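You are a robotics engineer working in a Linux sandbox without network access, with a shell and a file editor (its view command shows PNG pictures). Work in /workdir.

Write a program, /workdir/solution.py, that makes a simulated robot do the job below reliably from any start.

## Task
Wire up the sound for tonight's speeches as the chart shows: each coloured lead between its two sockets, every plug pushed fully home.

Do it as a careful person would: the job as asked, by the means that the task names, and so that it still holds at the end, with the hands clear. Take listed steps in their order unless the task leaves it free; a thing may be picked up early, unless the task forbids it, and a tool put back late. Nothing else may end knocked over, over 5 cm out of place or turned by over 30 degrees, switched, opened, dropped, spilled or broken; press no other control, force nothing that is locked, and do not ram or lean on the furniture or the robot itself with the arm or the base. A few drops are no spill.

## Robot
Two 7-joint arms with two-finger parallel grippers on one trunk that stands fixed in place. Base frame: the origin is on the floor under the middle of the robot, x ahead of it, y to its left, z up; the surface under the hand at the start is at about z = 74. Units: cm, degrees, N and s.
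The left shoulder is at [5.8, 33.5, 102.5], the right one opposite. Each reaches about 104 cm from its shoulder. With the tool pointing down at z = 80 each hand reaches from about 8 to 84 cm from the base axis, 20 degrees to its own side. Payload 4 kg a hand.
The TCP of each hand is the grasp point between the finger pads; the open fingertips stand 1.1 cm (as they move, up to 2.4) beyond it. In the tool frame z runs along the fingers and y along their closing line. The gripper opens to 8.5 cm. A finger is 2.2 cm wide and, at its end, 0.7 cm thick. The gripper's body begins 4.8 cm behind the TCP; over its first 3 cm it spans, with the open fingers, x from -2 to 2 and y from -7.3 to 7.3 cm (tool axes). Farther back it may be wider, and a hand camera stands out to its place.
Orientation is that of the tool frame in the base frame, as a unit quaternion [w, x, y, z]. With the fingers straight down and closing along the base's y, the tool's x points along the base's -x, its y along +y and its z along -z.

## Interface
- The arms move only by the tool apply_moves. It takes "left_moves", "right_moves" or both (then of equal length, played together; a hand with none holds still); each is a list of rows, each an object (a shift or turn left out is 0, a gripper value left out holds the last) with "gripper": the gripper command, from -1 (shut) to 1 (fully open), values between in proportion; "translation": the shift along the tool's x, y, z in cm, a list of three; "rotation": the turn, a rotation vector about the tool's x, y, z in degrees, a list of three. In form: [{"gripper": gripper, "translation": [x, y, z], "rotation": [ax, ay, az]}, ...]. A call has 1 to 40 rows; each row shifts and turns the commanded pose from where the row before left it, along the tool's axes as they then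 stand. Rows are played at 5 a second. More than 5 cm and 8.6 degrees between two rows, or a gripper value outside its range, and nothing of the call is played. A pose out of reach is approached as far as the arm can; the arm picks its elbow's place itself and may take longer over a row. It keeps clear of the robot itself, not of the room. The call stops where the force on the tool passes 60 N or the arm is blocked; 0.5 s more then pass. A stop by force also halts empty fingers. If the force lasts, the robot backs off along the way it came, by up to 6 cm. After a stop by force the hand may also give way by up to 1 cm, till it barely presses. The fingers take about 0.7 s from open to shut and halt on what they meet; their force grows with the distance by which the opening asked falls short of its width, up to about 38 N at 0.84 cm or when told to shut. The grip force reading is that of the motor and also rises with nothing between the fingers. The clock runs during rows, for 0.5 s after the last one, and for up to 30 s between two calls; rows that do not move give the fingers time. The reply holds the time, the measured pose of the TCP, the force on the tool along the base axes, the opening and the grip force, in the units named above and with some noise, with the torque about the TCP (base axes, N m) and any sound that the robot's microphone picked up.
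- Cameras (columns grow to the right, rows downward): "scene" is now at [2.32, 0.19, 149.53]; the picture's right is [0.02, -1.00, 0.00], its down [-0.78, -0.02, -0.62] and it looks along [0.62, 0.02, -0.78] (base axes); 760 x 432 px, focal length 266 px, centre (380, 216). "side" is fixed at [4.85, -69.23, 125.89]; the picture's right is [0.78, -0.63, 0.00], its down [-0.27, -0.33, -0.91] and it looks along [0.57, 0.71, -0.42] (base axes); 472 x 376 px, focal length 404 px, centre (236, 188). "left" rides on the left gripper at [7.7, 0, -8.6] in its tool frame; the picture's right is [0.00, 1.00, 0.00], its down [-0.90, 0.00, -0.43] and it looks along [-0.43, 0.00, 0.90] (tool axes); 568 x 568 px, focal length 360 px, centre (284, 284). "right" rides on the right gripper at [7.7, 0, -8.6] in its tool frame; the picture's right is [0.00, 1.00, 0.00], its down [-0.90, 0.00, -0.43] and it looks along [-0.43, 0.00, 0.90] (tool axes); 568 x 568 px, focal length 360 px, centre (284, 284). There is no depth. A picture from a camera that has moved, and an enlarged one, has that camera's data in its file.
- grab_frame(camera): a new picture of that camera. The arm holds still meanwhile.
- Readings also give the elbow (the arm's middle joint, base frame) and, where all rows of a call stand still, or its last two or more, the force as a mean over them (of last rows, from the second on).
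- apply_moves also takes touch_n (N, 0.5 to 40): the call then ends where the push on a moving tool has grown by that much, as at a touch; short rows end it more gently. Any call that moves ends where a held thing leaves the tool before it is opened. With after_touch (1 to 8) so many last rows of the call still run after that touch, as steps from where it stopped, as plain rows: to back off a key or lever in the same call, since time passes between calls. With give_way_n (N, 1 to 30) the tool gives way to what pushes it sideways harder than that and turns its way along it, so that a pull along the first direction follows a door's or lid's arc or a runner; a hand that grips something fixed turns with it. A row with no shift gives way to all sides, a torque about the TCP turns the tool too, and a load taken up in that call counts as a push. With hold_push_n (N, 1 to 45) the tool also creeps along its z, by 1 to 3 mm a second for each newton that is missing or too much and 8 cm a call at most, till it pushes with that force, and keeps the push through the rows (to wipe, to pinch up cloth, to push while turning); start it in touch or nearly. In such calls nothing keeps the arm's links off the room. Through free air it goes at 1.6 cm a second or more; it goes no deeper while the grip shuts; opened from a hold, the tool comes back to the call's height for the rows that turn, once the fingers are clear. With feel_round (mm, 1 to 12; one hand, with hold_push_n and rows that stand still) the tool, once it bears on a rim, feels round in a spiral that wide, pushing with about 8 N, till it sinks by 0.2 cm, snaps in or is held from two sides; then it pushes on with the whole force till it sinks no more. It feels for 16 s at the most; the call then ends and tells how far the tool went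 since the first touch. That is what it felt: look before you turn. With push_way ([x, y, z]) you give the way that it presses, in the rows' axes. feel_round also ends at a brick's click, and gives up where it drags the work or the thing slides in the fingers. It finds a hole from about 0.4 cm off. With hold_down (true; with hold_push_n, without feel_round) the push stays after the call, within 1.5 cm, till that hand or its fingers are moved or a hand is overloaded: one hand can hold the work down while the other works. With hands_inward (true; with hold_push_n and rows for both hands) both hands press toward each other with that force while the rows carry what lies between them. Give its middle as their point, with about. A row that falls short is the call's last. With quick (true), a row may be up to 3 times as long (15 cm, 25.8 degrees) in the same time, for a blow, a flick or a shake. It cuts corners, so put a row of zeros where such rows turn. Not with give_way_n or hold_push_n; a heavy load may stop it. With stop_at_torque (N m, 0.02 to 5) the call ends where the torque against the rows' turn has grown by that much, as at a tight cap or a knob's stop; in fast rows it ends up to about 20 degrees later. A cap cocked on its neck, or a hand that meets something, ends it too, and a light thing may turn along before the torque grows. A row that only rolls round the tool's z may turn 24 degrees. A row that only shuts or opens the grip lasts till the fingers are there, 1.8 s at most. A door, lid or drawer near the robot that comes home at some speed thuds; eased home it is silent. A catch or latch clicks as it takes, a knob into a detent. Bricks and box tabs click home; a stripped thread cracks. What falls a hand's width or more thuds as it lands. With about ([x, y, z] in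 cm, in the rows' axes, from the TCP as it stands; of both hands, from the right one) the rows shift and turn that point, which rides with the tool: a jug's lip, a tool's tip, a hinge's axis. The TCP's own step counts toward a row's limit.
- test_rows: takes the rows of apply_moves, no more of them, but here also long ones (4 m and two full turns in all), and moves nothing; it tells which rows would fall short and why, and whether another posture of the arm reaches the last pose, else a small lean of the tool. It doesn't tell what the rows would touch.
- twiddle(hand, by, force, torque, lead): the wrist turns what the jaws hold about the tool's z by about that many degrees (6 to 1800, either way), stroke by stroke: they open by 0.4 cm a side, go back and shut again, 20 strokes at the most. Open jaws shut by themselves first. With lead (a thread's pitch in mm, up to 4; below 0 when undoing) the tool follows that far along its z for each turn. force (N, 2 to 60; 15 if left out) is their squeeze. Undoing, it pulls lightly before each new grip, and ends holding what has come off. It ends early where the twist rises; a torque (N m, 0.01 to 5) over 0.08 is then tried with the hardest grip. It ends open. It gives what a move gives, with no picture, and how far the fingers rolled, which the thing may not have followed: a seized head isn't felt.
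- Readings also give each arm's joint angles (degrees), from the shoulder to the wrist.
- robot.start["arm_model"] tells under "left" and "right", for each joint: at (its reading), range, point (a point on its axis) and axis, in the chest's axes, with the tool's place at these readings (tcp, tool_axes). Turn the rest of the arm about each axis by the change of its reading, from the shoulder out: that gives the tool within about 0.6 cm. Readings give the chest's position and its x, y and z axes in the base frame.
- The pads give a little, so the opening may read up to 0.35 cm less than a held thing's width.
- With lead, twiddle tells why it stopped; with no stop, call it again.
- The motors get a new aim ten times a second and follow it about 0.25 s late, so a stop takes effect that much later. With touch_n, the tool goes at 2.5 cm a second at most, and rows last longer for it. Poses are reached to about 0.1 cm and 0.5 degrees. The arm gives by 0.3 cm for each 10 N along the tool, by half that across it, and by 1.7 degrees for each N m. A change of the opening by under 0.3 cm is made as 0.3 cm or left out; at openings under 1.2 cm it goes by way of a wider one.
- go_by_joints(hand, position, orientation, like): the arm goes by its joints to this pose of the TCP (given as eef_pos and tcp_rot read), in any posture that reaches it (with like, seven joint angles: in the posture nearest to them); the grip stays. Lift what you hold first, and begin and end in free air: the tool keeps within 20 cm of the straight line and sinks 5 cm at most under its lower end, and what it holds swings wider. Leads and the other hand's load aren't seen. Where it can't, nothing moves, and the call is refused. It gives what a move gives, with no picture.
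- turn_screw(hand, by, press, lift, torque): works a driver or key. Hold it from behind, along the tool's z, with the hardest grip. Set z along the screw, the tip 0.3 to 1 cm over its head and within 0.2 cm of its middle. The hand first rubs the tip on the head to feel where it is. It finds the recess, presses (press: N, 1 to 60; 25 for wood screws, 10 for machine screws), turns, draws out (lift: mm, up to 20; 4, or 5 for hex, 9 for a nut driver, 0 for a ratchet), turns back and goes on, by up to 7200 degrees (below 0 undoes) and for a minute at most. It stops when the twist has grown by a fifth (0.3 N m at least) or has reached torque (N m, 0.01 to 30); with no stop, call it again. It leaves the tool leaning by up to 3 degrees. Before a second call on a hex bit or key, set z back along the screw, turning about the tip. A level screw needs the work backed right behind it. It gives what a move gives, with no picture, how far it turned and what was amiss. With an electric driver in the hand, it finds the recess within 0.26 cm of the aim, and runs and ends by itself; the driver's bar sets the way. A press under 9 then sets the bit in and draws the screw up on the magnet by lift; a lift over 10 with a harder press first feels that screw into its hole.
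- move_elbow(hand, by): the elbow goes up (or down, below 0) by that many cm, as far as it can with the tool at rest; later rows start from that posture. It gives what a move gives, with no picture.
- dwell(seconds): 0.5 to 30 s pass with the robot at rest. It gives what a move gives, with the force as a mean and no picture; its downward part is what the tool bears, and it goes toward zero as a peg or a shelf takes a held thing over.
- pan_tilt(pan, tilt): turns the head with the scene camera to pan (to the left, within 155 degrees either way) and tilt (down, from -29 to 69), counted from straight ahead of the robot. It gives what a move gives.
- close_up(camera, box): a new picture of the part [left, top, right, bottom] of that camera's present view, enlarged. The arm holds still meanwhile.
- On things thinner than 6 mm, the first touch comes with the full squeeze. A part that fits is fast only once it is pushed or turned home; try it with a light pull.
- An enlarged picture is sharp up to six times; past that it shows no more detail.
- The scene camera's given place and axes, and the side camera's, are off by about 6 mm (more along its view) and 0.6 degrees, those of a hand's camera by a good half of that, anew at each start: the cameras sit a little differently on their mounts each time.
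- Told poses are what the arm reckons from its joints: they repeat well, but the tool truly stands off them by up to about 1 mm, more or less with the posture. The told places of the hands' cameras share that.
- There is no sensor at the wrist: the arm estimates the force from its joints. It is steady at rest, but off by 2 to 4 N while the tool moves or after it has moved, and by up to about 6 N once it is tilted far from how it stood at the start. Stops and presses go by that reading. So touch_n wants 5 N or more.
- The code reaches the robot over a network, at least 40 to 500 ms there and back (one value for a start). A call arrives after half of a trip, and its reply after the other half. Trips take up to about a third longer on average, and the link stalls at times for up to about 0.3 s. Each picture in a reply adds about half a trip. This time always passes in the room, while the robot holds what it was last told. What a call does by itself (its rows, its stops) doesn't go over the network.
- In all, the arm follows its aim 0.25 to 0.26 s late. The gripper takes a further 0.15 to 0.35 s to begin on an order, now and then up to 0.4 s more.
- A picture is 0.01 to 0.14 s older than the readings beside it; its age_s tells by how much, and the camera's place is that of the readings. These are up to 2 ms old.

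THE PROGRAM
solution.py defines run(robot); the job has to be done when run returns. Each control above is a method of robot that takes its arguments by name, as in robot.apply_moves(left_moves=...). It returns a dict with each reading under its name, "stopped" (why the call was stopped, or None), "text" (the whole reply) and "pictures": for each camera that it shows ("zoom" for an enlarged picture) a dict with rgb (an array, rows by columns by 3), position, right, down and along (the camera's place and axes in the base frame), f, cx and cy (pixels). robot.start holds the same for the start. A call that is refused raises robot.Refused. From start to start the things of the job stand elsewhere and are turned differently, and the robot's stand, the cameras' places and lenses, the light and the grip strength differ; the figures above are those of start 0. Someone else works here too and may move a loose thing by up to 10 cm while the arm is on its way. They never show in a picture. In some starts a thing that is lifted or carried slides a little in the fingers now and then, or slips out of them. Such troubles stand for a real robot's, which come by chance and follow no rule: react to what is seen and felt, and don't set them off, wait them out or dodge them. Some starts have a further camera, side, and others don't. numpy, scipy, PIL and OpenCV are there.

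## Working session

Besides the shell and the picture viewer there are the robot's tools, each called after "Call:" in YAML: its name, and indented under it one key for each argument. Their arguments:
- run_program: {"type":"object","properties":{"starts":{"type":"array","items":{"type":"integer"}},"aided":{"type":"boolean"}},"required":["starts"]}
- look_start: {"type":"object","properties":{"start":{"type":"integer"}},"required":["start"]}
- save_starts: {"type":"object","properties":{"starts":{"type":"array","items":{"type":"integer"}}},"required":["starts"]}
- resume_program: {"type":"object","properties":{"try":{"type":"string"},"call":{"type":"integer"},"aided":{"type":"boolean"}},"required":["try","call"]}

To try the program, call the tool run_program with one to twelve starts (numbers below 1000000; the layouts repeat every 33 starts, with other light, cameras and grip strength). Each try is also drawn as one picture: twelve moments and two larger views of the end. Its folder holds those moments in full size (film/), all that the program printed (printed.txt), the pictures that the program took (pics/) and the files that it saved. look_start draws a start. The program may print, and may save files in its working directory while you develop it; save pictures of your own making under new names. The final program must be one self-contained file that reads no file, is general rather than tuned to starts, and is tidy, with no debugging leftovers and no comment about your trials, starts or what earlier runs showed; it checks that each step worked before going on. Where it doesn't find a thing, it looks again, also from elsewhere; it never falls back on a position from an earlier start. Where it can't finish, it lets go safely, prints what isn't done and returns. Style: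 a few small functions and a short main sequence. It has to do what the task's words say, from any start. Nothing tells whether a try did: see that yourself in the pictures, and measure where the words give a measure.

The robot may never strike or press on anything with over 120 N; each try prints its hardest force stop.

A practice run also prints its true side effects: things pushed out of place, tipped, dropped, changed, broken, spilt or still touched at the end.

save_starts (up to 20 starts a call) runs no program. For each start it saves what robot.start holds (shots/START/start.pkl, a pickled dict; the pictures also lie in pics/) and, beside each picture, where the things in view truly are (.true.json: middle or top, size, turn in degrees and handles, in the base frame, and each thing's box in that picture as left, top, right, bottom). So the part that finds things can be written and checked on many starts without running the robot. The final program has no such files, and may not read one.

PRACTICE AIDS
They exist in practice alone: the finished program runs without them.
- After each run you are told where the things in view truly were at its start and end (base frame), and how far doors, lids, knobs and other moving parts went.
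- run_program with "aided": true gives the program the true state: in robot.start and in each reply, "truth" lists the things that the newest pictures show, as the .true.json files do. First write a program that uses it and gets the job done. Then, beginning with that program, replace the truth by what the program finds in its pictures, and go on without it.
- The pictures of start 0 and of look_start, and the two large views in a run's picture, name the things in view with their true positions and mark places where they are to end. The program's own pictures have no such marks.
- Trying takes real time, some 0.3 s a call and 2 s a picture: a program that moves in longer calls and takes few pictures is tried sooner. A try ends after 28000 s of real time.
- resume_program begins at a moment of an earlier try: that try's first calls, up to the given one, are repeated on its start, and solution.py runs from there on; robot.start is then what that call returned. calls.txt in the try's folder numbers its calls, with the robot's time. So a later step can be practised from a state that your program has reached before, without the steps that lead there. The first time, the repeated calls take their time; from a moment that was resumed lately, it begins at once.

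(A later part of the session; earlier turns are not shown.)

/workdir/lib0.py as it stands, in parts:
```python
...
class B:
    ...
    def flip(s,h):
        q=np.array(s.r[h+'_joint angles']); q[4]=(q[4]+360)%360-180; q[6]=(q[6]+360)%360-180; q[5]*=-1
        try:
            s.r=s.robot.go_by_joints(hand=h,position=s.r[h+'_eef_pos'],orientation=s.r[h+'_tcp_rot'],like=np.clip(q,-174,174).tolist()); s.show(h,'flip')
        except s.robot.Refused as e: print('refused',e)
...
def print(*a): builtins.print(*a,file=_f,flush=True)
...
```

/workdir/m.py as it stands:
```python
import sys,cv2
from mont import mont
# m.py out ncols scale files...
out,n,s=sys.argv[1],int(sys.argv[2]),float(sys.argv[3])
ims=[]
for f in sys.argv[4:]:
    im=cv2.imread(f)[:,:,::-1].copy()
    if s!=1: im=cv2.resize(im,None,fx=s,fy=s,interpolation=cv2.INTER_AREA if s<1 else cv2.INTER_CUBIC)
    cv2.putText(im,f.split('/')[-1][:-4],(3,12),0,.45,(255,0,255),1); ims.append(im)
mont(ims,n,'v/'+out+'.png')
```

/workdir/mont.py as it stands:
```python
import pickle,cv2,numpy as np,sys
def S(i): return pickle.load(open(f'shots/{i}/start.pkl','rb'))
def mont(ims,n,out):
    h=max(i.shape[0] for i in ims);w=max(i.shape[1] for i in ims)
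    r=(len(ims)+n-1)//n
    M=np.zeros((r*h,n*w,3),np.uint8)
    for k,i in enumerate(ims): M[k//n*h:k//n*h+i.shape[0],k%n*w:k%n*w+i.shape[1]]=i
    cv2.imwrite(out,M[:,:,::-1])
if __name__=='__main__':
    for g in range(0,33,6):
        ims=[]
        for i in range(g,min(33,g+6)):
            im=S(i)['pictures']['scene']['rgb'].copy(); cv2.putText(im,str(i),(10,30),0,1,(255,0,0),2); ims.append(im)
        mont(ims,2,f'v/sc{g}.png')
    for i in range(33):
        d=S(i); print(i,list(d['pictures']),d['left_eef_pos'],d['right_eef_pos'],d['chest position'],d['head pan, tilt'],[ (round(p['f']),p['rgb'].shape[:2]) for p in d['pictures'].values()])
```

Call:
run_program:
  starts: [4,6,9,19,20,21,24,31]
  aided: true

```text
start 4: the program ran to its end; ended at 10 s after 8 calls; force stops 0; side effects: none; picture: runs/007_start4/film.png
truly, at the start (base frame, cm): white lead middle [59.7, 5.6, 74.4]; white plug middle [57.0, 24.7, 74.6], turned -172.0 degrees; white plug middle [62.6, -13.5, 74.6], turned 7.0 degrees; yellow lead middle [57.1, -13.3, 74.5]; yellow plug middle [50.6, 5.6, 74.7], turned 29.0 degrees; yellow plug middle [59.0, -33.4, 74.7], turned -179.0 degrees; red lead middle [57.2, 10.6, 74.3]; red plug middle [59.3, 33.8, 74.7], turned 177.0 degrees; red plug middle [55.4, -12.7, 74.7], turned -4.0 degrees; green lead middle [53.8, -9.5, 74.4]; green plug middle [52.3, 20.9, 74.6], turned 0.0 degrees; green plug middle [53.8, -40.0, 74.6], turned 177.0 degrees; blue lead middle [50.5, -5.0, 74.3]; blue plug middle [45.7, 22.0, 74.6], turned -171.0 degrees; blue plug middle [56.6, -31.8, 74.6], turned 16.0 degrees
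truly, at the end (base frame, cm): white lead middle [59.7, 5.6, 74.4]; white plug middle [57.0, 24.7, 74.6], turned -172.0 degrees; white plug middle [62.6, -13.5, 74.6], turned 7.0 degrees; yellow lead middle [57.1, -13.3, 74.5]; yellow plug middle [50.6, 5.6, 74.7], turned 29.0 degrees; yellow plug middle [59.0, -33.4, 74.7], turned -179.0 degrees; red lead middle [57.2, 10.6, 74.3]; red plug middle [59.3, 33.8, 74.7], turned 177.0 degrees; red plug middle [55.4, -12.7, 74.7], turned -4.0 degrees; green lead middle [53.8, -9.5, 74.4]; green plug middle [52.3, 20.9, 74.6], turned 0.0 degrees; green plug middle [53.8, -40.0, 74.6], turned 177.0 degrees; blue lead middle [50.5, -5.0, 74.3]; blue plug middle [45.7, 22.0, 74.6], turned -171.0 degrees; blue plug middle [56.6, -31.8, 74.6], turned 16.0 degrees

start 6: the program ran to its end; ended at 10 s after 8 calls; force stops 0; side effects: none; picture: runs/007_start6/film.png
truly, at the start (base frame, cm): white lead middle [53.7, 18.2, 74.3]; white plug middle [51.6, 37.4, 74.6], turned -175.0 degrees; white plug middle [55.5, -1.0, 74.6], turned 5.0 degrees; yellow lead middle [50.3, -3.0, 74.3]; yellow plug middle [46.6, 16.7, 74.7], turned 180.0 degrees; yellow plug middle [54.7, -22.7, 74.7], turned 4.0 degrees; red lead middle [47.3, 9.7, 74.4]; red plug middle [47.1, 33.0, 74.7], turned 1.0 degrees; red plug middle [47.0, -13.6, 74.7], turned -178.0 degrees; green lead middle [54.3, -5.4, 74.5]; green plug middle [58.8, 24.6, 74.6], turned -2.0 degrees; green plug middle [53.5, -35.5, 74.6], turned -176.0 degrees; blue lead middle [38.6, 2.9, 74.3]; blue plug middle [43.8, 29.9, 74.6], turned 168.0 degrees; blue plug middle [33.0, -24.1, 74.6], turned -11.0 degrees
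truly, at the end (base frame, cm): white lead middle [53.7, 18.2, 74.3]; white plug middle [51.6, 37.4, 74.6], turned -175.0 degrees; white plug middle [55.5, -1.0, 74.6], turned 5.0 degrees; yellow lead middle [50.3, -3.0, 74.3]; yellow plug middle [46.6, 16.7, 74.7], turned 180.0 degrees; yellow plug middle [54.7, -22.7, 74.7], turned 4.0 degrees; red lead middle [47.3, 9.7, 74.4]; red plug middle [47.1, 33.0, 74.7], turned 1.0 degrees; red plug middle [47.0, -13.6, 74.7], turned -178.0 degrees; green lead middle [54.3, -5.4, 74.5]; green plug middle [58.8, 24.6, 74.6], turned -2.0 degrees; green plug middle [53.5, -35.5, 74.6], turned -176.0 degrees; blue lead middle [38.6, 2.9, 74.3]; blue plug middle [43.8, 29.9, 74.6], turned 168.0 degrees; blue plug middle [33.0, -24.1, 74.6], turned -11.0 degrees

start 9: the program ran to its end; ended at 10 s after 8 calls; force stops 0; side effects: none; picture: runs/007_start9/film.png
truly, at the start (base frame, cm): white lead middle [60.1, 9.2, 74.3]; white plug middle [56.8, 28.2, 74.6], turned -171.0 degrees; white plug middle [63.1, -9.9, 74.6], turned 10.0 degrees; yellow lead middle [60.2, -16.2, 74.3]; yellow plug middle [57.4, 3.9, 74.7], turned -172.0 degrees; yellow plug middle [63.6, -36.2, 74.7], turned 9.0 degrees; red lead middle [63.3, -1.6, 74.3]; red plug middle [61.2, 21.6, 74.7], turned -176.0 degrees; red plug middle [65.1, -24.8, 74.7], turned 5.0 degrees; green lead middle [53.1, 6.2, 74.2]; green plug middle [55.8, 36.5, 74.6], turned -4.0 degrees; green plug middle [50.8, -24.2, 74.6], turned 175.0 degrees; blue lead middle [44.2, 13.4, 74.3]; blue plug middle [42.9, 40.9, 74.6], turned -178.0 degrees; blue plug middle [45.1, -14.1, 74.6], turned 3.0 degrees
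truly, at the end (base frame, cm): white lead middle [60.1, 9.2, 74.3]; white plug middle [56.8, 28.2, 74.6], turned -171.0 degrees; white plug middle [63.1, -9.9, 74.6], turned 10.0 degrees; yellow lead middle [60.2, -16.2, 74.3]; yellow plug middle [57.4, 3.9, 74.7], turned -172.0 degrees; yellow plug middle [63.6, -36.2, 74.7], turned 9.0 degrees; red lead middle [63.3, -1.6, 74.3]; red plug middle [61.2, 21.6, 74.7], turned -176.0 degrees; red plug middle [65.1, -24.8, 74.7], turned 5.0 degrees; green lead middle [53.1, 6.2, 74.2]; green plug middle [55.8, 36.5, 74.6], turned -4.0 degrees; green plug middle [50.8, -24.2, 74.6], turned 175.0 degrees; blue lead middle [44.2, 13.4, 74.3]; blue plug middle [42.9, 40.9, 74.6], turned -178.0 degrees; blue plug middle [45.1, -14.1, 74.6], turned 3.0 degrees

start 19: the program ran to its end; ended at 9 s after 8 calls; force stops 0; side effects: none; picture: runs/007_start19/film.png
truly, at the start (base frame, cm): white lead middle [63.4, 9.8, 74.3]; white plug middle [64.4, 29.0, 74.6], turned 171.0 degrees; white plug middle [63.9, -9.4, 74.6], turned -2.0 degrees; yellow lead middle [62.4, -7.1, 74.4]; yellow plug middle [67.0, 12.6, 74.7], turned 169.0 degrees; yellow plug middle [58.7, -27.0, 74.7], turned -8.0 degrees; red lead middle [60.7, 6.7, 74.5]; red plug middle [59.3, 29.8, 74.7], turned -177.0 degrees; red plug middle [66.9, -15.2, 74.8], turned 14.0 degrees; green lead middle [48.2, -12.6, 74.2]; green plug middle [47.9, 17.9, 74.6], turned 1.0 degrees; green plug middle [48.8, -43.1, 74.6], turned -180.0 degrees; blue lead middle [55.4, -10.3, 74.3]; blue plug middle [58.0, 17.0, 74.6], turned -4.0 degrees; blue plug middle [51.9, -37.6, 74.6], turned 173.0 degrees
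truly, at the end (base frame, cm): white lead middle [63.4, 9.8, 74.3]; white plug middle [64.4, 29.0, 74.6], turned 171.0 degrees; white plug middle [63.9, -9.4, 74.6], turned -2.0 degrees; yellow lead middle [62.4, -7.1, 74.4]; yellow plug middle [67.0, 12.6, 74.7], turned 169.0 degrees; yellow plug middle [58.7, -27.0, 74.7], turned -8.0 degrees; red lead middle [60.7, 6.7, 74.5]; red plug middle [59.3, 29.8, 74.7], turned -177.0 degrees; red plug middle [66.9, -15.2, 74.8], turned 14.0 degrees; green lead middle [48.2, -12.6, 74.2]; green plug middle [47.9, 17.9, 74.6], turned 1.0 degrees; green plug middle [48.8, -43.1, 74.6], turned -180.0 degrees; blue lead middle [55.4, -10.3, 74.3]; blue plug middle [58.0, 17.0, 74.6], turned -4.0 degrees; blue plug middle [51.9, -37.6, 74.6], turned 173.0 degrees

start 20: the program ran to its end; ended at 10 s after 8 calls; force stops 0; side effects: none; picture: runs/007_start20/film.png
truly, at the start (base frame, cm): white lead middle [55.9, 0.1, 74.3]; white plug middle [54.6, 19.3, 74.6], turned -179.0 degrees; white plug middle [57.0, -19.1, 74.6], turned 4.0 degrees; yellow lead middle [53.7, -17.9, 74.3]; yellow plug middle [55.0, 2.4, 74.7], turned 177.0 degrees; yellow plug middle [52.9, -38.2, 74.7], turned -2.0 degrees; red lead middle [46.8, -3.5, 74.3]; red plug middle [49.6, 19.7, 74.7], turned 172.0 degrees; red plug middle [43.7, -26.6, 74.7], turned -7.0 degrees; green lead middle [50.6, -19.3, 74.6]; green plug middle [56.7, 10.5, 74.8], turned -22.0 degrees; green plug middle [45.3, -49.3, 74.6], turned 171.0 degrees; blue lead middle [36.2, -14.9, 74.3]; blue plug middle [34.9, 12.5, 74.6], turned -178.0 degrees; blue plug middle [37.3, -42.4, 74.6], turned 3.0 degrees
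truly, at the end (base frame, cm): white lead middle [55.9, 0.1, 74.3]; white plug middle [54.6, 19.3, 74.6], turned -179.0 degrees; white plug middle [57.0, -19.1, 74.6], turned 4.0 degrees; yellow lead middle [53.7, -17.9, 74.3]; yellow plug middle [55.0, 2.4, 74.7], turned 177.0 degrees; yellow plug middle [52.9, -38.2, 74.7], turned -2.0 degrees; red lead middle [46.8, -3.5, 74.3]; red plug middle [49.6, 19.7, 74.7], turned 172.0 degrees; red plug middle [43.7, -26.6, 74.7], turned -7.0 degrees; green lead middle [50.6, -19.3, 74.6]; green plug middle [56.7, 10.5, 74.8], turned -22.0 degrees; green plug middle [45.3, -49.3, 74.6], turned 171.0 degrees; blue lead middle [36.2, -14.9, 74.3]; blue plug middle [34.9, 12.5, 74.6], turned -178.0 degrees; blue plug middle [37.3, -42.4, 74.6], turned 3.0 degrees

start 21: the program ran to its end; ended at 10 s after 8 calls; force stops 0; side effects: none; picture: runs/007_start21/film.png
truly, at the start (base frame, cm): white lead middle [41.4, 15.3, 74.5]; white plug middle [46.7, 32.6, 74.6], turned -4.0 degrees; white plug middle [27.5, 6.9, 73.1], turned 158.0 degrees; yellow lead middle [47.4, -6.3, 74.5]; yellow plug middle [37.5, 9.8, 75.3], turned -61.0 degrees; yellow plug middle [43.2, -23.3, 75.1], turned 74.0 degrees; red lead middle [47.8, 7.2, 74.5]; red plug middle [50.1, 29.8, 74.7], turned -6.0 degrees; red plug middle [36.3, -11.3, 74.7], turned 127.0 degrees; green lead middle [45.3, -8.4, 74.2]; green plug middle [41.7, 21.9, 74.6], turned 7.0 degrees; green plug middle [49.1, -38.7, 74.6], turned -174.0 degrees; blue lead middle [39.4, 0.8, 74.3]; blue plug middle [35.9, 28.0, 74.6], turned -173.0 degrees; blue plug middle [42.7, -26.5, 74.6], turned 9.0 degrees
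truly, at the end (base frame, cm): white lead middle [41.4, 15.3, 74.5]; white plug middle [46.7, 32.6, 74.6], turned -4.0 degrees; white plug middle [27.5, 6.9, 73.1], turned 158.0 degrees; yellow lead middle [47.4, -6.3, 74.5]; yellow plug middle [37.5, 9.8, 75.3], turned -61.0 degrees; yellow plug middle [43.2, -23.3, 75.1], turned 74.0 degrees; red lead middle [47.8, 7.2, 74.5]; red plug middle [50.1, 29.8, 74.7], turned -6.0 degrees; red plug middle [36.3, -11.3, 74.7], turned 127.0 degrees; green lead middle [45.3, -8.4, 74.2]; green plug middle [41.7, 21.9, 74.6], turned 7.0 degrees; green plug middle [49.1, -38.7, 74.6], turned -174.0 degrees; blue lead middle [39.4, 0.8, 74.3]; blue plug middle [35.9, 28.0, 74.6], turned -173.0 degrees; blue plug middle [42.7, -26.5, 74.6], turned 9.0 degrees

start 24: the program ran to its end; ended at 11 s after 8 calls; force stops 0; side effects: none; picture: runs/007_start24/film.png
truly, at the start (base frame, cm): white lead middle [60.6, 12.0, 74.3]; white plug middle [59.2, 31.2, 74.6], turned -177.0 degrees; white plug middle [61.7, -7.3, 74.6], turned 4.0 degrees; yellow lead middle [58.0, -6.7, 74.3]; yellow plug middle [60.0, 13.5, 74.7], turned 176.0 degrees; yellow plug middle [57.7, -26.9, 74.7], turned -1.0 degrees; red lead middle [59.0, 0.7, 74.4]; red plug middle [54.6, 23.5, 74.7], turned -173.0 degrees; red plug middle [63.0, -22.2, 74.7], turned 11.0 degrees; green lead middle [51.4, 4.2, 74.2]; green plug middle [49.7, 34.7, 74.6], turned 4.0 degrees; green plug middle [53.3, -26.2, 74.6], turned -177.0 degrees; blue lead middle [44.6, -10.4, 74.3]; blue plug middle [45.8, 17.1, 74.6], turned 176.0 degrees; blue plug middle [43.0, -37.9, 74.6], turned -2.0 degrees
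truly, at the end (base frame, cm): white lead middle [60.6, 12.0, 74.3]; white plug middle [59.2, 31.2, 74.6], turned -177.0 degrees; white plug middle [61.7, -7.3, 74.6], turned 4.0 degrees; yellow lead middle [58.0, -6.7, 74.3]; yellow plug middle [60.0, 13.5, 74.7], turned 176.0 degrees; yellow plug middle [57.7, -26.9, 74.7], turned -1.0 degrees; red lead middle [59.0, 0.7, 74.4]; red plug middle [54.6, 23.5, 74.7], turned -173.0 degrees; red plug middle [63.0, -22.2, 74.7], turned 11.0 degrees; green lead middle [51.4, 4.2, 74.2]; green plug middle [49.7, 34.7, 74.6], turned 4.0 degrees; green plug middle [53.3, -26.2, 74.6], turned -177.0 degrees; blue lead middle [44.6, -10.4, 74.3]; blue plug middle [45.8, 17.1, 74.6], turned 176.0 degrees; blue plug middle [43.0, -37.9, 74.6], turned -2.0 degrees

start 31: the program ran to its end; ended at 11 s after 8 calls; force stops 0; side effects: none; picture: runs/007_start31/film.png
truly, at the start (base frame, cm): white lead middle [59.6, 18.5, 74.3]; white plug middle [59.1, 37.7, 74.6], turned 2.0 degrees; white plug middle [59.1, -0.8, 74.6], turned 176.0 degrees; yellow lead middle [55.8, -2.7, 74.3]; yellow plug middle [56.8, 17.6, 74.7], turned 177.0 degrees; yellow plug middle [55.3, -23.0, 74.7], turned -2.0 degrees; red lead middle [55.0, 14.6, 74.3]; red plug middle [55.3, 37.9, 74.7], turned 179.0 degrees; red plug middle [54.5, -8.7, 74.7], turned 0.0 degrees; green lead middle [60.2, -5.7, 74.2]; green plug middle [65.9, 24.3, 74.6], turned -10.0 degrees; green plug middle [54.6, -35.7, 74.6], turned 169.0 degrees; blue lead middle [51.4, 12.6, 74.3]; blue plug middle [51.2, 40.1, 74.6], turned 180.0 degrees; blue plug middle [51.3, -14.9, 74.6], turned 1.0 degrees
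truly, at the end (base frame, cm): white lead middle [59.6, 18.5, 74.3]; white plug middle [59.1, 37.7, 74.6], turned 2.0 degrees; white plug middle [59.1, -0.8, 74.6], turned 176.0 degrees; yellow lead middle [55.8, -2.7, 74.3]; yellow plug middle [56.8, 17.6, 74.7], turned 177.0 degrees; yellow plug middle [55.3, -23.0, 74.7], turned -2.0 degrees; red lead middle [55.0, 14.6, 74.3]; red plug middle [55.3, 37.9, 74.7], turned 179.0 degrees; red plug middle [54.5, -8.7, 74.7], turned 0.0 degrees; green lead middle [60.2, -5.7, 74.2]; green plug middle [65.9, 24.3, 74.6], turned -10.0 degrees; green plug middle [54.6, -35.7, 74.6], turned 169.0 degrees; blue lead middle [51.4, 12.6, 74.3]; blue plug middle [51.2, 40.1, 74.6], turned 180.0 degrees; blue plug middle [51.3, -14.9, 74.6], turned 1.0 degrees
```

```bash
cd /workdir; ls runs; python3 m.py a 2 1 $(ls runs/*start21/pics/*zoom.png) $(ls runs/*start20/pics/*zoom.png | tail -2)
```

```text
003_start0
004_start0
005_start0
006_start0
007_start19
007_start20
007_start21
007_start24
007_start31
007_start4
007_start6
007_start9
```

View /workdir/v/a.png

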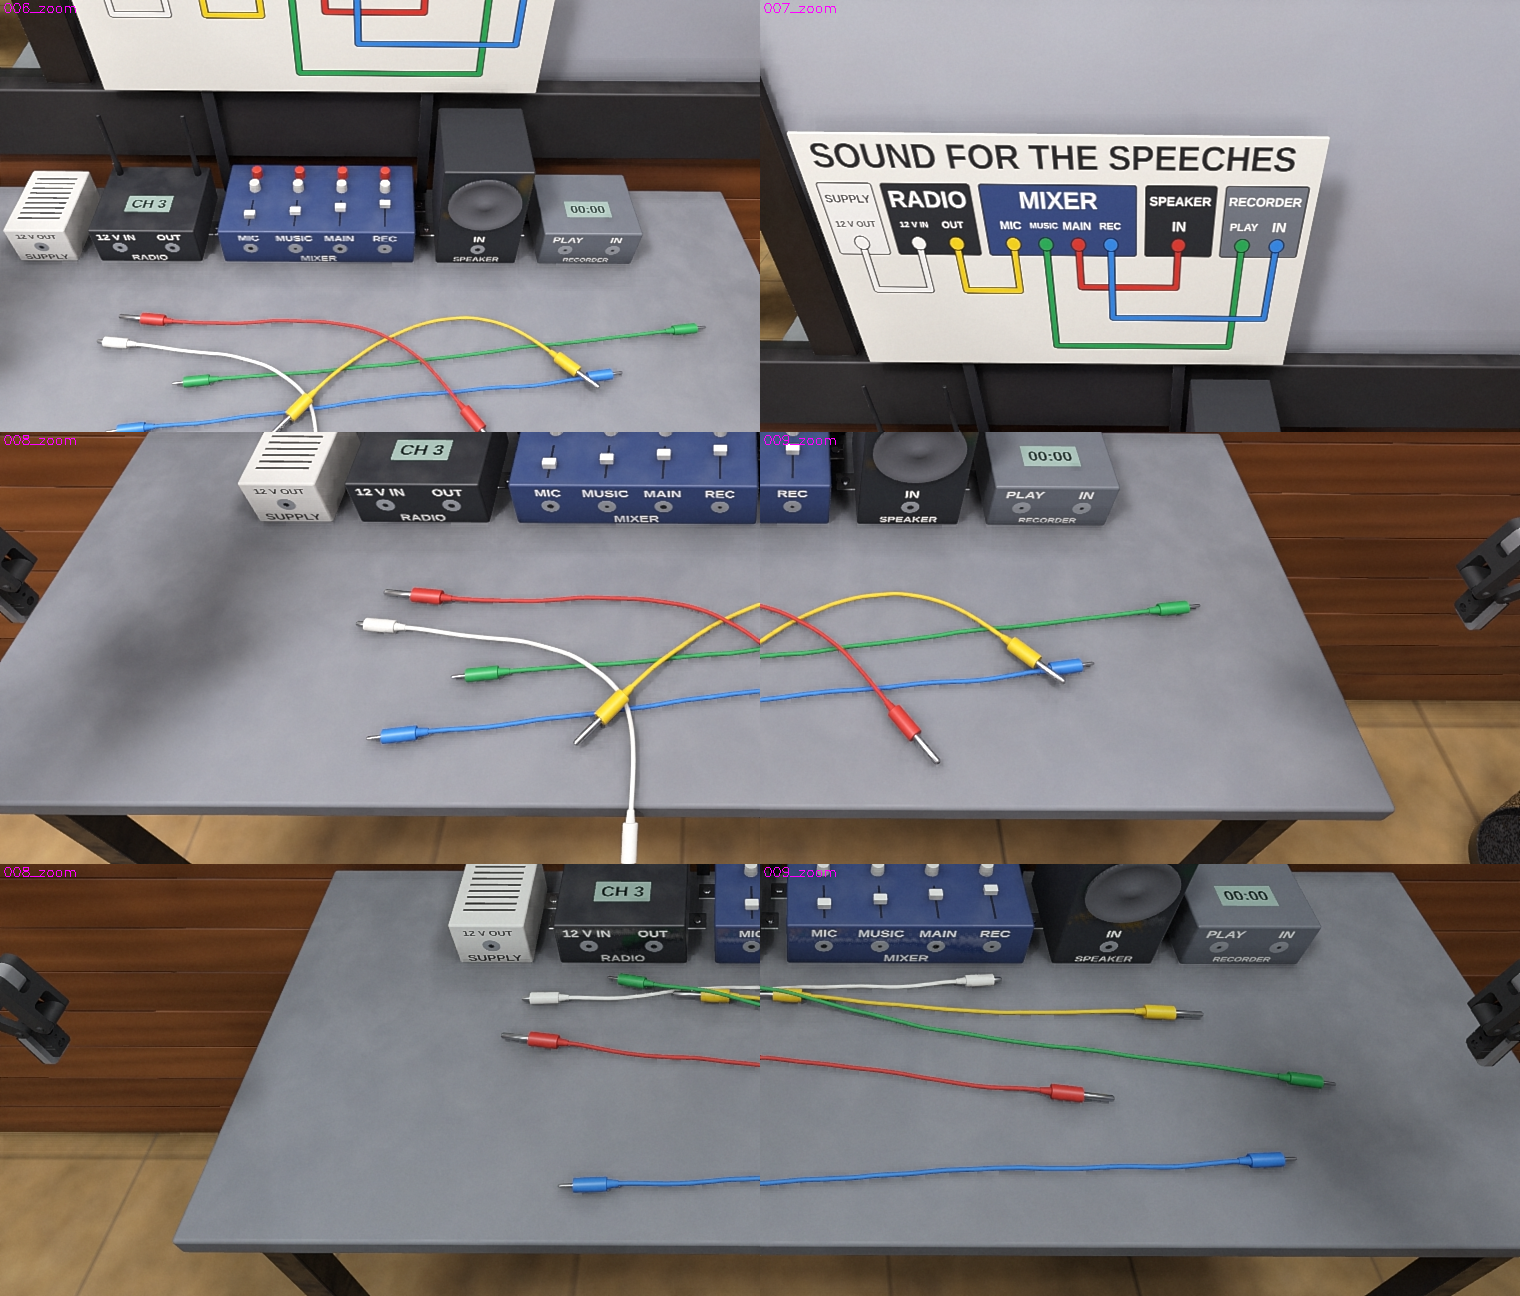

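```bash
cd /workdir; mkdir -p src; cat > src/a_head.py <<'E'
"""Wire up the sound units as the chart shows.

The head camera reads the chart and maps the leads. The hand cameras measure the sockets and the
plug between the fingers. Each plug is freed if need be, picked up, lined up and pushed home.
Lengths are in cm, angles in degrees and forces in N, all in the robot's base frame.
"""
from collections import Counter, namedtuple

import cv2
import numpy as np
from scipy import ndimage
from scipy.optimize import least_squares
from scipy.sparse.csgraph import dijkstra
from scipy.spatial.distance import cdist
from scipy.spatial.transform import Rotation

X, Y, Z = np.eye(3)
SIDE = {"left": 1, "right": -1}
TABLE = 74.0
SOCKET_HEIGHT = 3.2
RING_RADIUS = 0.95
BODY = 3.0  # length of a plug's body
SLEEVE = 1.0  # length of the cone between body and cord

Kind = namedtuple("Kind", "radius pin pin_radius hue")
KINDS = {
    "white": Kind(0.6, 1.0, 0.275, None),
    "yellow": Kind(0.7, 3.0, 0.32, 50),
    "red": Kind(0.7, 3.0, 0.32, 2),
    "green": Kind(0.6, 1.4, 0.175, 135),
    "blue": Kind(0.6, 1.4, 0.175, 210),
}
LABEL = {colour: number for number, colour in enumerate(KINDS, 1)}
SOCKETS = 2 * len(KINDS)


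class Setback(Exception):
    """A step did not work."""


def unit(v):
    return v / np.maximum(np.linalg.norm(v, axis=-1, keepdims=True), 1e-9)


def heading(yaw):
    return np.array([np.cos(np.radians(yaw)), np.sin(np.radians(yaw)), 0.0])


def yaw_of(v):
    return float(np.degrees(np.arctan2(v[1], v[0])))


def sheet(origin, row_axis, rows, column_axis, columns):
    """A plane grid of points."""
    return origin + np.multiply.outer(rows, row_axis)[:, None] + np.multiply.outer(columns, column_axis)


# ---------------------------------------------------------------- pictures

def project(pic, points):
    d = points - pic["position"]
    scale = pic["f"] / np.maximum(d @ pic["along"], 1e-3)
    return np.stack([pic["cx"] + scale * (d @ pic["right"]), pic["cy"] + scale * (d @ pic["down"])], -1)


def remounted(pic, error):
    """The picture with its camera shifted by error[:3] and turned by error[3:], in its own axes."""
    axes = np.c_[pic["right"], pic["down"], pic["along"]]
    right, down, along = (axes @ Rotation.from_rotvec(error[3:], degrees=True).as_matrix()).T
    return dict(pic, position=pic["position"] + axes @ error[:3], right=right, down=down, along=along)


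def sample(image, pixels):
    at = (pixels - 0.5).astype(np.float32)
    return cv2.remap(image.astype(np.float32), at[..., 0], at[..., 1], cv2.INTER_LINEAR)


def inset(pic, pixels):
    """How far pixels lie inside the picture's border."""
    return np.minimum(pixels, pic["rgb"].shape[1::-1] - pixels).min(-1)


def flatten(pics, grid):
    """What the pictures show at a grid of points; black where none shows it."""
    image, best = np.zeros(grid.shape, np.float32), np.ones(grid.shape[:2])
    for pic in pics:
        pixels = project(pic, grid)
        depth = inset(pic, pixels)
        image = np.where((depth > best)[..., None], sample(pic["rgb"], pixels), image)
        best = np.maximum(best, depth)
    return image


class Camera:
    """A camera whose pictures are corrected for how it sits on its mount."""

    def __init__(self, robot, name):
        self.robot, self.name, self.error = robot, name, np.zeros(6)

    def picture(self):
        return remounted(self.robot.grab_frame(camera=self.name)["pictures"][self.name], self.error)

    def close_up(self, view, points):
        """An enlarged picture of that part of the present view which holds the points."""
        pixels = project(view, np.reshape(points, (-1, 3)))
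        size = np.array(view["rgb"].shape[1::-1])
        low = np.clip(pixels.min(0), 0, size - 40)
        box = [int(v) for v in (*low, *np.clip(pixels.max(0), low + 40, size))]
        return remounted(self.robot.close_up(camera=self.name, box=box)["pictures"]["zoom"], self.error)


E
cat > src/c_sockets.py <<'E'
# ---------------------------------------------------------------- sockets and chart

def edge_field(image, blur, floor):
    """Edge directions as complex numbers of twice their angle; a clear edge has length 1."""
    image = cv2.GaussianBlur(image.astype(np.float32), (0, 0), blur)
    slope = (cv2.Sobel(image, cv2.CV_32F, 1, 0) + 1j * cv2.Sobel(image, cv2.CV_32F, 0, 1)) / 8
    return (slope ** 2).mean(2) / ((abs(slope) ** 2).mean(2) + floor ** 2)


def roundness(image, radius):
    """For each pixel, how much of a circle of that radius lies around it (1 at most)."""
    edges = edge_field(image, 1.0, 1.5)
    span = np.arange(-int(radius) - 3, int(radius) + 4)
    offset = np.add.outer(1j * span, span)
    ring = np.exp(-(abs(offset) - radius) ** 2 / 2)
    kernel = ring * np.exp(2j * np.angle(offset)) / ring.sum()
    return sum(cv2.filter2D(part(edges).copy(), -1, part(kernel).copy()) for part in (np.real, np.imag))


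def row_of_circles(image, radius):
    """(row, column) of one circle for each socket, in a nearly level line from left to right."""
    score = np.max([roundness(image, radius * size) for size in (0.88, 1, 1.12)], 0)
    peaks = np.argwhere((score == ndimage.maximum_filter(score, int(2 * radius))) & (score > 0.3))
    peaks = peaks[np.argsort(-score[tuple(peaks.T)])][:80]
    lines = []
    for first in peaks[:20]:
        for slope in np.arange(-0.2, 0.2, 0.004):
            on_line = peaks[abs((peaks - first) @ [1, -slope]) < radius / 2][:SOCKETS]
            if len(on_line) == SOCKETS:
                lines.append((score[tuple(on_line.T)].mean(), on_line[np.argsort(on_line[:, 1])]))
    quality, circles = max(lines, key=lambda line: line[0], default=(0, None))
    if quality < 0.5:
        raise Setback("the row of sockets is not in sight")
    return circles


def spot_sockets(head, distance):
    """Rough places of the sockets, from left to right, and the pictures that show them."""
    view = head.picture()
    grid = sheet(X * distance, Z, np.arange(TABLE + 18, TABLE - 12, -0.1), Y, np.arange(60, -60, -0.1))
    pics = [head.close_up(view, part) for part in (grid[:, :620], grid[:, -620:])]
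    rays = grid[tuple(row_of_circles(flatten(pics, grid), RING_RADIUS / 0.1).T)] - view["position"]
    return view["position"] + rays * (TABLE + SOCKET_HEIGHT - view["position"][2]) / rays[:, 2:], pics


def read_chart(head, sockets):
    """The colour that the chart behind the units gives to each socket, from left to right."""
    grid = sheet(sockets.mean(0) + X * 16, Z, np.arange(50, 12, -0.1), Y, np.arange(38, -38, -0.1))
    image = flatten([head.close_up(head.picture(), grid)], grid)
    dots = cv2.blur(image, (7, 7))[tuple(row_of_circles(image, 10).T)]
    hue, saturation, _ = cv2.cvtColor((dots / dots[dots.min(1).argmax()])[None], cv2.COLOR_RGB2HSV)[0].T
    tinted = [colour for colour, kind in KINDS.items() if kind.hue]
    colours = ["white" if s < 0.25 else min(tinted, key=lambda colour: hue_gap(h, colour))
               for h, s in zip(hue, saturation)]
    if any(colours.count(colour) != 2 for colour in KINDS):
        raise Setback("the chart could not be read")
    return colours


def hue_gap(hue, colour):
    return abs((hue - KINDS[colour].hue + 180) % 360 - 180)


def find_ring(pic, guess, along, span):
    """The pixel of the middle of a socket's ring near the guess, or None if it is not in full view."""
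    steps = np.arange(-span - 1.2, span + 1.2, 0.06)
    grid = sheet(guess, Z, steps, along, steps)
    score = roundness(flatten([pic], grid), RING_RADIUS / 0.06)
    middle = grid[np.unravel_index(score.argmax(), score.shape)]
    angles, radii = np.radians(np.arange(0, 360, 5)), RING_RADIUS + np.arange(-0.25, 0.25, 0.005)
    terms = np.c_[np.cos(angles), np.sin(angles), np.cos(2 * angles), np.sin(2 * angles), np.ones(72)]
    spokes = middle + (terms[:, :2] @ [along, Z])[:, None] * radii[:, None]
    change = ndimage.gaussian_filter1d(flatten([pic], spokes), 7, axis=1, order=1)
    rim = radii[np.linalg.norm(change, axis=2).argmax(1)]
    fit = least_squares(lambda c: terms @ c - rim, [0, 0, 0, 0, RING_RADIUS], loss="cauchy", f_scale=0.02)
    if score.max() < 0.5 or np.mean(abs(fit.fun) < 0.06) < 0.75:
        return None
    return project(pic, middle + fit.x[:2] @ [along, Z])


E
cat > t2.py <<'E'
import glob,pickle,time
for f in ('a_head','c_sockets'): exec(open(f'src/{f}.py').read())
np.set_printoptions(precision=2,suppress=True,linewidth=200)
class H:
    def __init__(s,L): s.L=L; s.q=[]
    def picture(s): return s.L[0]['pic']
    def close_up(s,v,p): return s.q.pop(0)
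for d in sorted(glob.glob('runs/007*')):
    L=pickle.load(open(d+'/log.pkl','rb')); h=H(L); h.q=[L[3]['pic'],L[4]['pic'],L[2]['pic']]
    t=time.time(); S,pics=spot_sockets(h,65); c=read_chart(h,S); t=time.time()-t
    print(d,S[[0,-1],:2].ravel(),-np.diff(S[:,1]),''.join(x[0] for x in c),round(t,1),[sum(find_ring(p,s,Y,.5) is not None for p in pics) for s in S])
    grid = sheet(S.mean(0) + X * 16, Z, np.arange(50, 12, -0.1), Y, np.arange(38, -38, -0.1)); im=flatten([L[2]['pic']],grid); rc=row_of_circles(im,10)
    print('   chart',[round(float(roundness(im,r)[tuple(rc.T)].mean()),2) for r in (8,9,10,11,12)],grid[tuple(rc[[0,-1]].T)].ravel()-np.tile(S.mean(0),2))
    grid = sheet(X * 65, Z, np.arange(TABLE + 18, TABLE - 12, -0.1), Y, np.arange(60, -60, -0.1)); im=flatten(pics,grid); rc=row_of_circles(im,9.5)
    print('   rings',np.max([roundness(im,9.5*r)[tuple(rc.T)] for r in (.88,1,1.12)],0))
E
python3 t2.py
```

```text
runs/007_start19 [ 68.87  36.76  69.84 -39.67] [10.44  7.   10.44  5.98  6.    6.01 12.48 11.66  6.41] wwyygrbrgb 0.5 [1, 1, 1, 1, 2, 1, 1, 1, 0, 1]
   chart [0.91, 0.88, 0.76, 0.58, 0.35] [ 16.   25.7  32.8  16.  -24.4  33.2]
   rings [0.96 0.97 0.97 0.93 0.95 0.95 0.95 0.87 0.7  0.7 ]
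runs/007_start20 [ 58.75  24.82  58.55 -51.16] [10.34  7.02 10.33  6.02  5.91  6.01 12.38 11.7   6.27] wwyygrbrgb 0.5 [1, 1, 1, 2, 1, 1, 1, 1, 1, 1]
   chart [0.92, 0.87, 0.76, 0.57, 0.33] [ 16.   24.8  32.5  16.  -25.4  32.3]
   rings [0.94 0.98 0.97 0.95 0.92 0.93 0.94 0.97 0.94 0.94]
runs/007_start21 [ 60.09  47.15  59.52 -30.45] [10.64  7.21 10.59  6.16  6.05  6.05 12.61 11.85  6.44] wwyygrbrgb 0.5 [1, 1, 1, 1, 1, 1, 2, 1, 1, 1]
   chart [0.92, 0.89, 0.79, 0.62, 0.38] [ 16.   25.9  33.5  16.  -25.1  33. ]
   rings [0.95 0.98 0.98 0.96 0.97 0.97 0.97 0.98 0.96 0.94]Traceback (most recent call last):
  File "/workdir/t2.py", line 10, in <module>
    t=time.time(); S,pics=spot_sockets(h,65); c=read_chart(h,S); t=time.time()-t
                          ~~~~~~~~~~~~^^^^^^
  File "<string>", line 42, in spot_sockets
  File "<string>", line 33, in row_of_circles
Setback: the row of sockets is not in sight
```

```bash
cd /workdir; sed -i 's/row_of_circles(image, 10)/row_of_circles(image, 8.3)/' src/c_sockets.py; sed -i "s/h.q=\[L\[3\]\['pic'\],L\[4\]\['pic'\]/h.q=[L[1]['pic'],L[1]['pic']/; /chart',/d" t2.py; python3 t2.py
cat > t3.py <<'E'
import glob,pickle,time
from mont import mont
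for f in ('a_head','c_sockets'): exec(open(f'src/{f}.py').read())
np.set_printoptions(precision=2,suppress=True,linewidth=200)
ims=[]
for d in sorted(glob.glob('runs/007*')):
    L=pickle.load(open(d+'/log.pkl','rb'))
    grid=sheet(Z*74.5,X,np.arange(72,22,-.1),Y,np.arange(64,-64,-.1))
    im=flatten([L[3]['pic'],L[4]['pic']],grid)
    bg=cv2.medianBlur(im.astype(np.uint8),61).astype(np.float32)+1
    r=im/bg; hsv=cv2.cvtColor(r,cv2.COLOR_RGB2HSV)
    sub=hsv[150:300,200:-200].reshape(-1,3); sub=sub[sub[:,1]>.5]
    print(d,np.median(im[150:300,200:-200],(0,1)),[ (c[0],np.median(sub[hue_gap(sub[:,0],c)<22],0)) for c in list(KINDS)[1:]])
    ims.append(np.repeat(np.clip((r.min(2)-.9)*400,0,255).astype(np.uint8)[:400,200:1000,None],3,2))
mont(ims[2:],2,'v/a.png')
E
python3 t3.py 2>&1 | sed 's/, dtype=float32//g;s/array//g' | grep runs
```

```text
runs/007_start19 [ 68.87  36.76  70.04 -39.79] [10.44  7.   10.43  5.99  6.01  6.01 12.51 11.83  6.32] wwyygrbrgb 0.5 [2, 2, 2, 2, 2, 2, 2, 2, 2, 2]
   rings [0.97 0.97 0.97 0.96 0.96 0.96 0.96 0.97 0.93 0.94]
runs/007_start20 [ 57.16  26.21  60.37 -47.48] [ 1.95  0.93  2.21 23.99  6.02  5.93 19.34 12.02  1.3 ] wwyygrbrgb 0.5 [0, 0, 0, 0, 2, 2, 2, 0, 0, 0]
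   rings [0.49 0.41 0.41 0.45 0.93 0.94 0.93 0.54 0.45 0.44]
runs/007_start21 [ 60.09  47.15  59.52 -30.45] [10.68  7.16 10.59  6.16  6.05  6.05 12.61 11.85  6.44] wwyygrbrgb 0.5 [2, 2, 2, 2, 2, 2, 2, 2, 2, 2]
   rings [0.96 0.96 0.97 0.97 0.97 0.97 0.98 0.98 0.94 0.94]
runs/007_start24 [ 70.34  36.6   70.84 -41.36] [10.71  7.07 10.65  6.1   6.11  6.11 12.69 11.91  6.62] wwyygrbrgb 0.5 [2, 2, 2, 2, 2, 2, 2, 2, 2, 2]
   rings [0.97 0.97 0.98 0.96 0.97 0.97 0.97 0.97 0.93 0.93]
runs/007_start31 [ 70.04  46.27  69.55 -30.16] [10.54  7.02 10.5   5.93  6.05  5.92 12.47 11.68  6.33] wwyygrbrgb 0.5 [2, 2, 2, 2, 2, 2, 2, 2, 2, 2]
   rings [0.94 0.95 0.94 0.96 0.96 0.96 0.96 0.97 0.91 0.91]
runs/007_start4 [ 69.45  35.8   69.84 -39.68] [10.25  6.98 10.29  5.91  5.91  5.93 12.27 11.68  6.25] wwyygrbrgb 0.5 [2, 2, 2, 2, 2, 2, 2, 2, 2, 2]
   rings [0.97 0.97 0.97 0.97 0.97 0.96 0.97 0.98 0.94 0.95]
runs/007_start6 [ 59.03  33.26  58.62 -41.89] [10.15  6.86 10.21  5.86  5.94  5.84 12.29 11.63  6.37] wwyygrbrgb 0.5 [2, 2, 2, 2, 2, 2, 2, 2, 2, 2]
   rings [0.95 0.96 0.96 0.96 0.95 0.96 0.96 0.97 0.93 0.93]
runs/007_start9 [ 69.55  39.49  68.96 -36.7 ] [10.41  6.9  10.52  5.89  5.99  5.98 12.37 11.8   6.34] wwyygrbrgb 0.5 [2, 2, 2, 2, 2, 2, 2, 2, 2, 2]
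   rings [0.96 0.97 0.97 0.96 0.97 0.97 0.96 0.97 0.93 0.93]
runs/007_start19 [161.46 163.56 173.5 ] [('y', ([nan, nan, nan])), ('r', ([nan, nan, nan])), ('g', ([136.45,   0.55,   1.11])), ('b', ([210.27,   0.57,   1.27]))]
runs/007_start20 [126.59 129.78 135.03] [('y', ([47.74,  0.65,  1.63])), ('r', ([3.2 , 0.63, 1.34])), ('g', ([136.8 ,   0.54,   1.17])), ('b', ([nan, nan, nan]))]
runs/007_start21 [153.81 153.97 161.34] [('y', ([49.22,  0.65,  1.55])), ('r', ([3.22, 0.62, 1.33])), ('g', ([136.52,   0.54,   1.14])), ('b', ([211.06,   0.62,   1.37]))]
runs/007_start24 [142.69 141.98 150.16] [('y', ([nan, nan, nan])), ('r', ([3.15, 0.63, 1.32])), ('g', ([135.55,   0.54,   1.09])), ('b', ([211.67,   0.6 ,   1.34]))]
runs/007_start31 [146.45 145.11 149.41] [('y', ([49.4 ,  0.66,  1.52])), ('r', ([3.43, 0.63, 1.28])), ('g', ([136.67,   0.58,   1.07])), ('b', ([209.94,   0.59,   1.32]))]
runs/007_start4 [149.19 146.56 152.25] [('y', ([47.93,  0.67,  1.6 ])), ('r', ([21.95,  0.6 ,  1.3 ])), ('g', ([135.95,   0.54,   1.1 ])), ('b', ([212.09,   0.58,   1.33]))]
runs/007_start6 [137.18 141.27 148.09] [('y', ([47.92,  0.67,  1.63])), ('r', ([3.27, 0.64, 1.32])), ('g', ([136.84,   0.54,   1.17])), ('b', ([209.77,   0.61,   1.39]))]
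runs/007_start9 [133.78 133.56 132.5 ] [('y', ([45.43,  0.76,  1.09])), ('r', ([nan, nan, nan])), ('g', ([135.33,   0.54,   1.08])), ('b', ([211.42,   0.6 ,   1.35]))]
```

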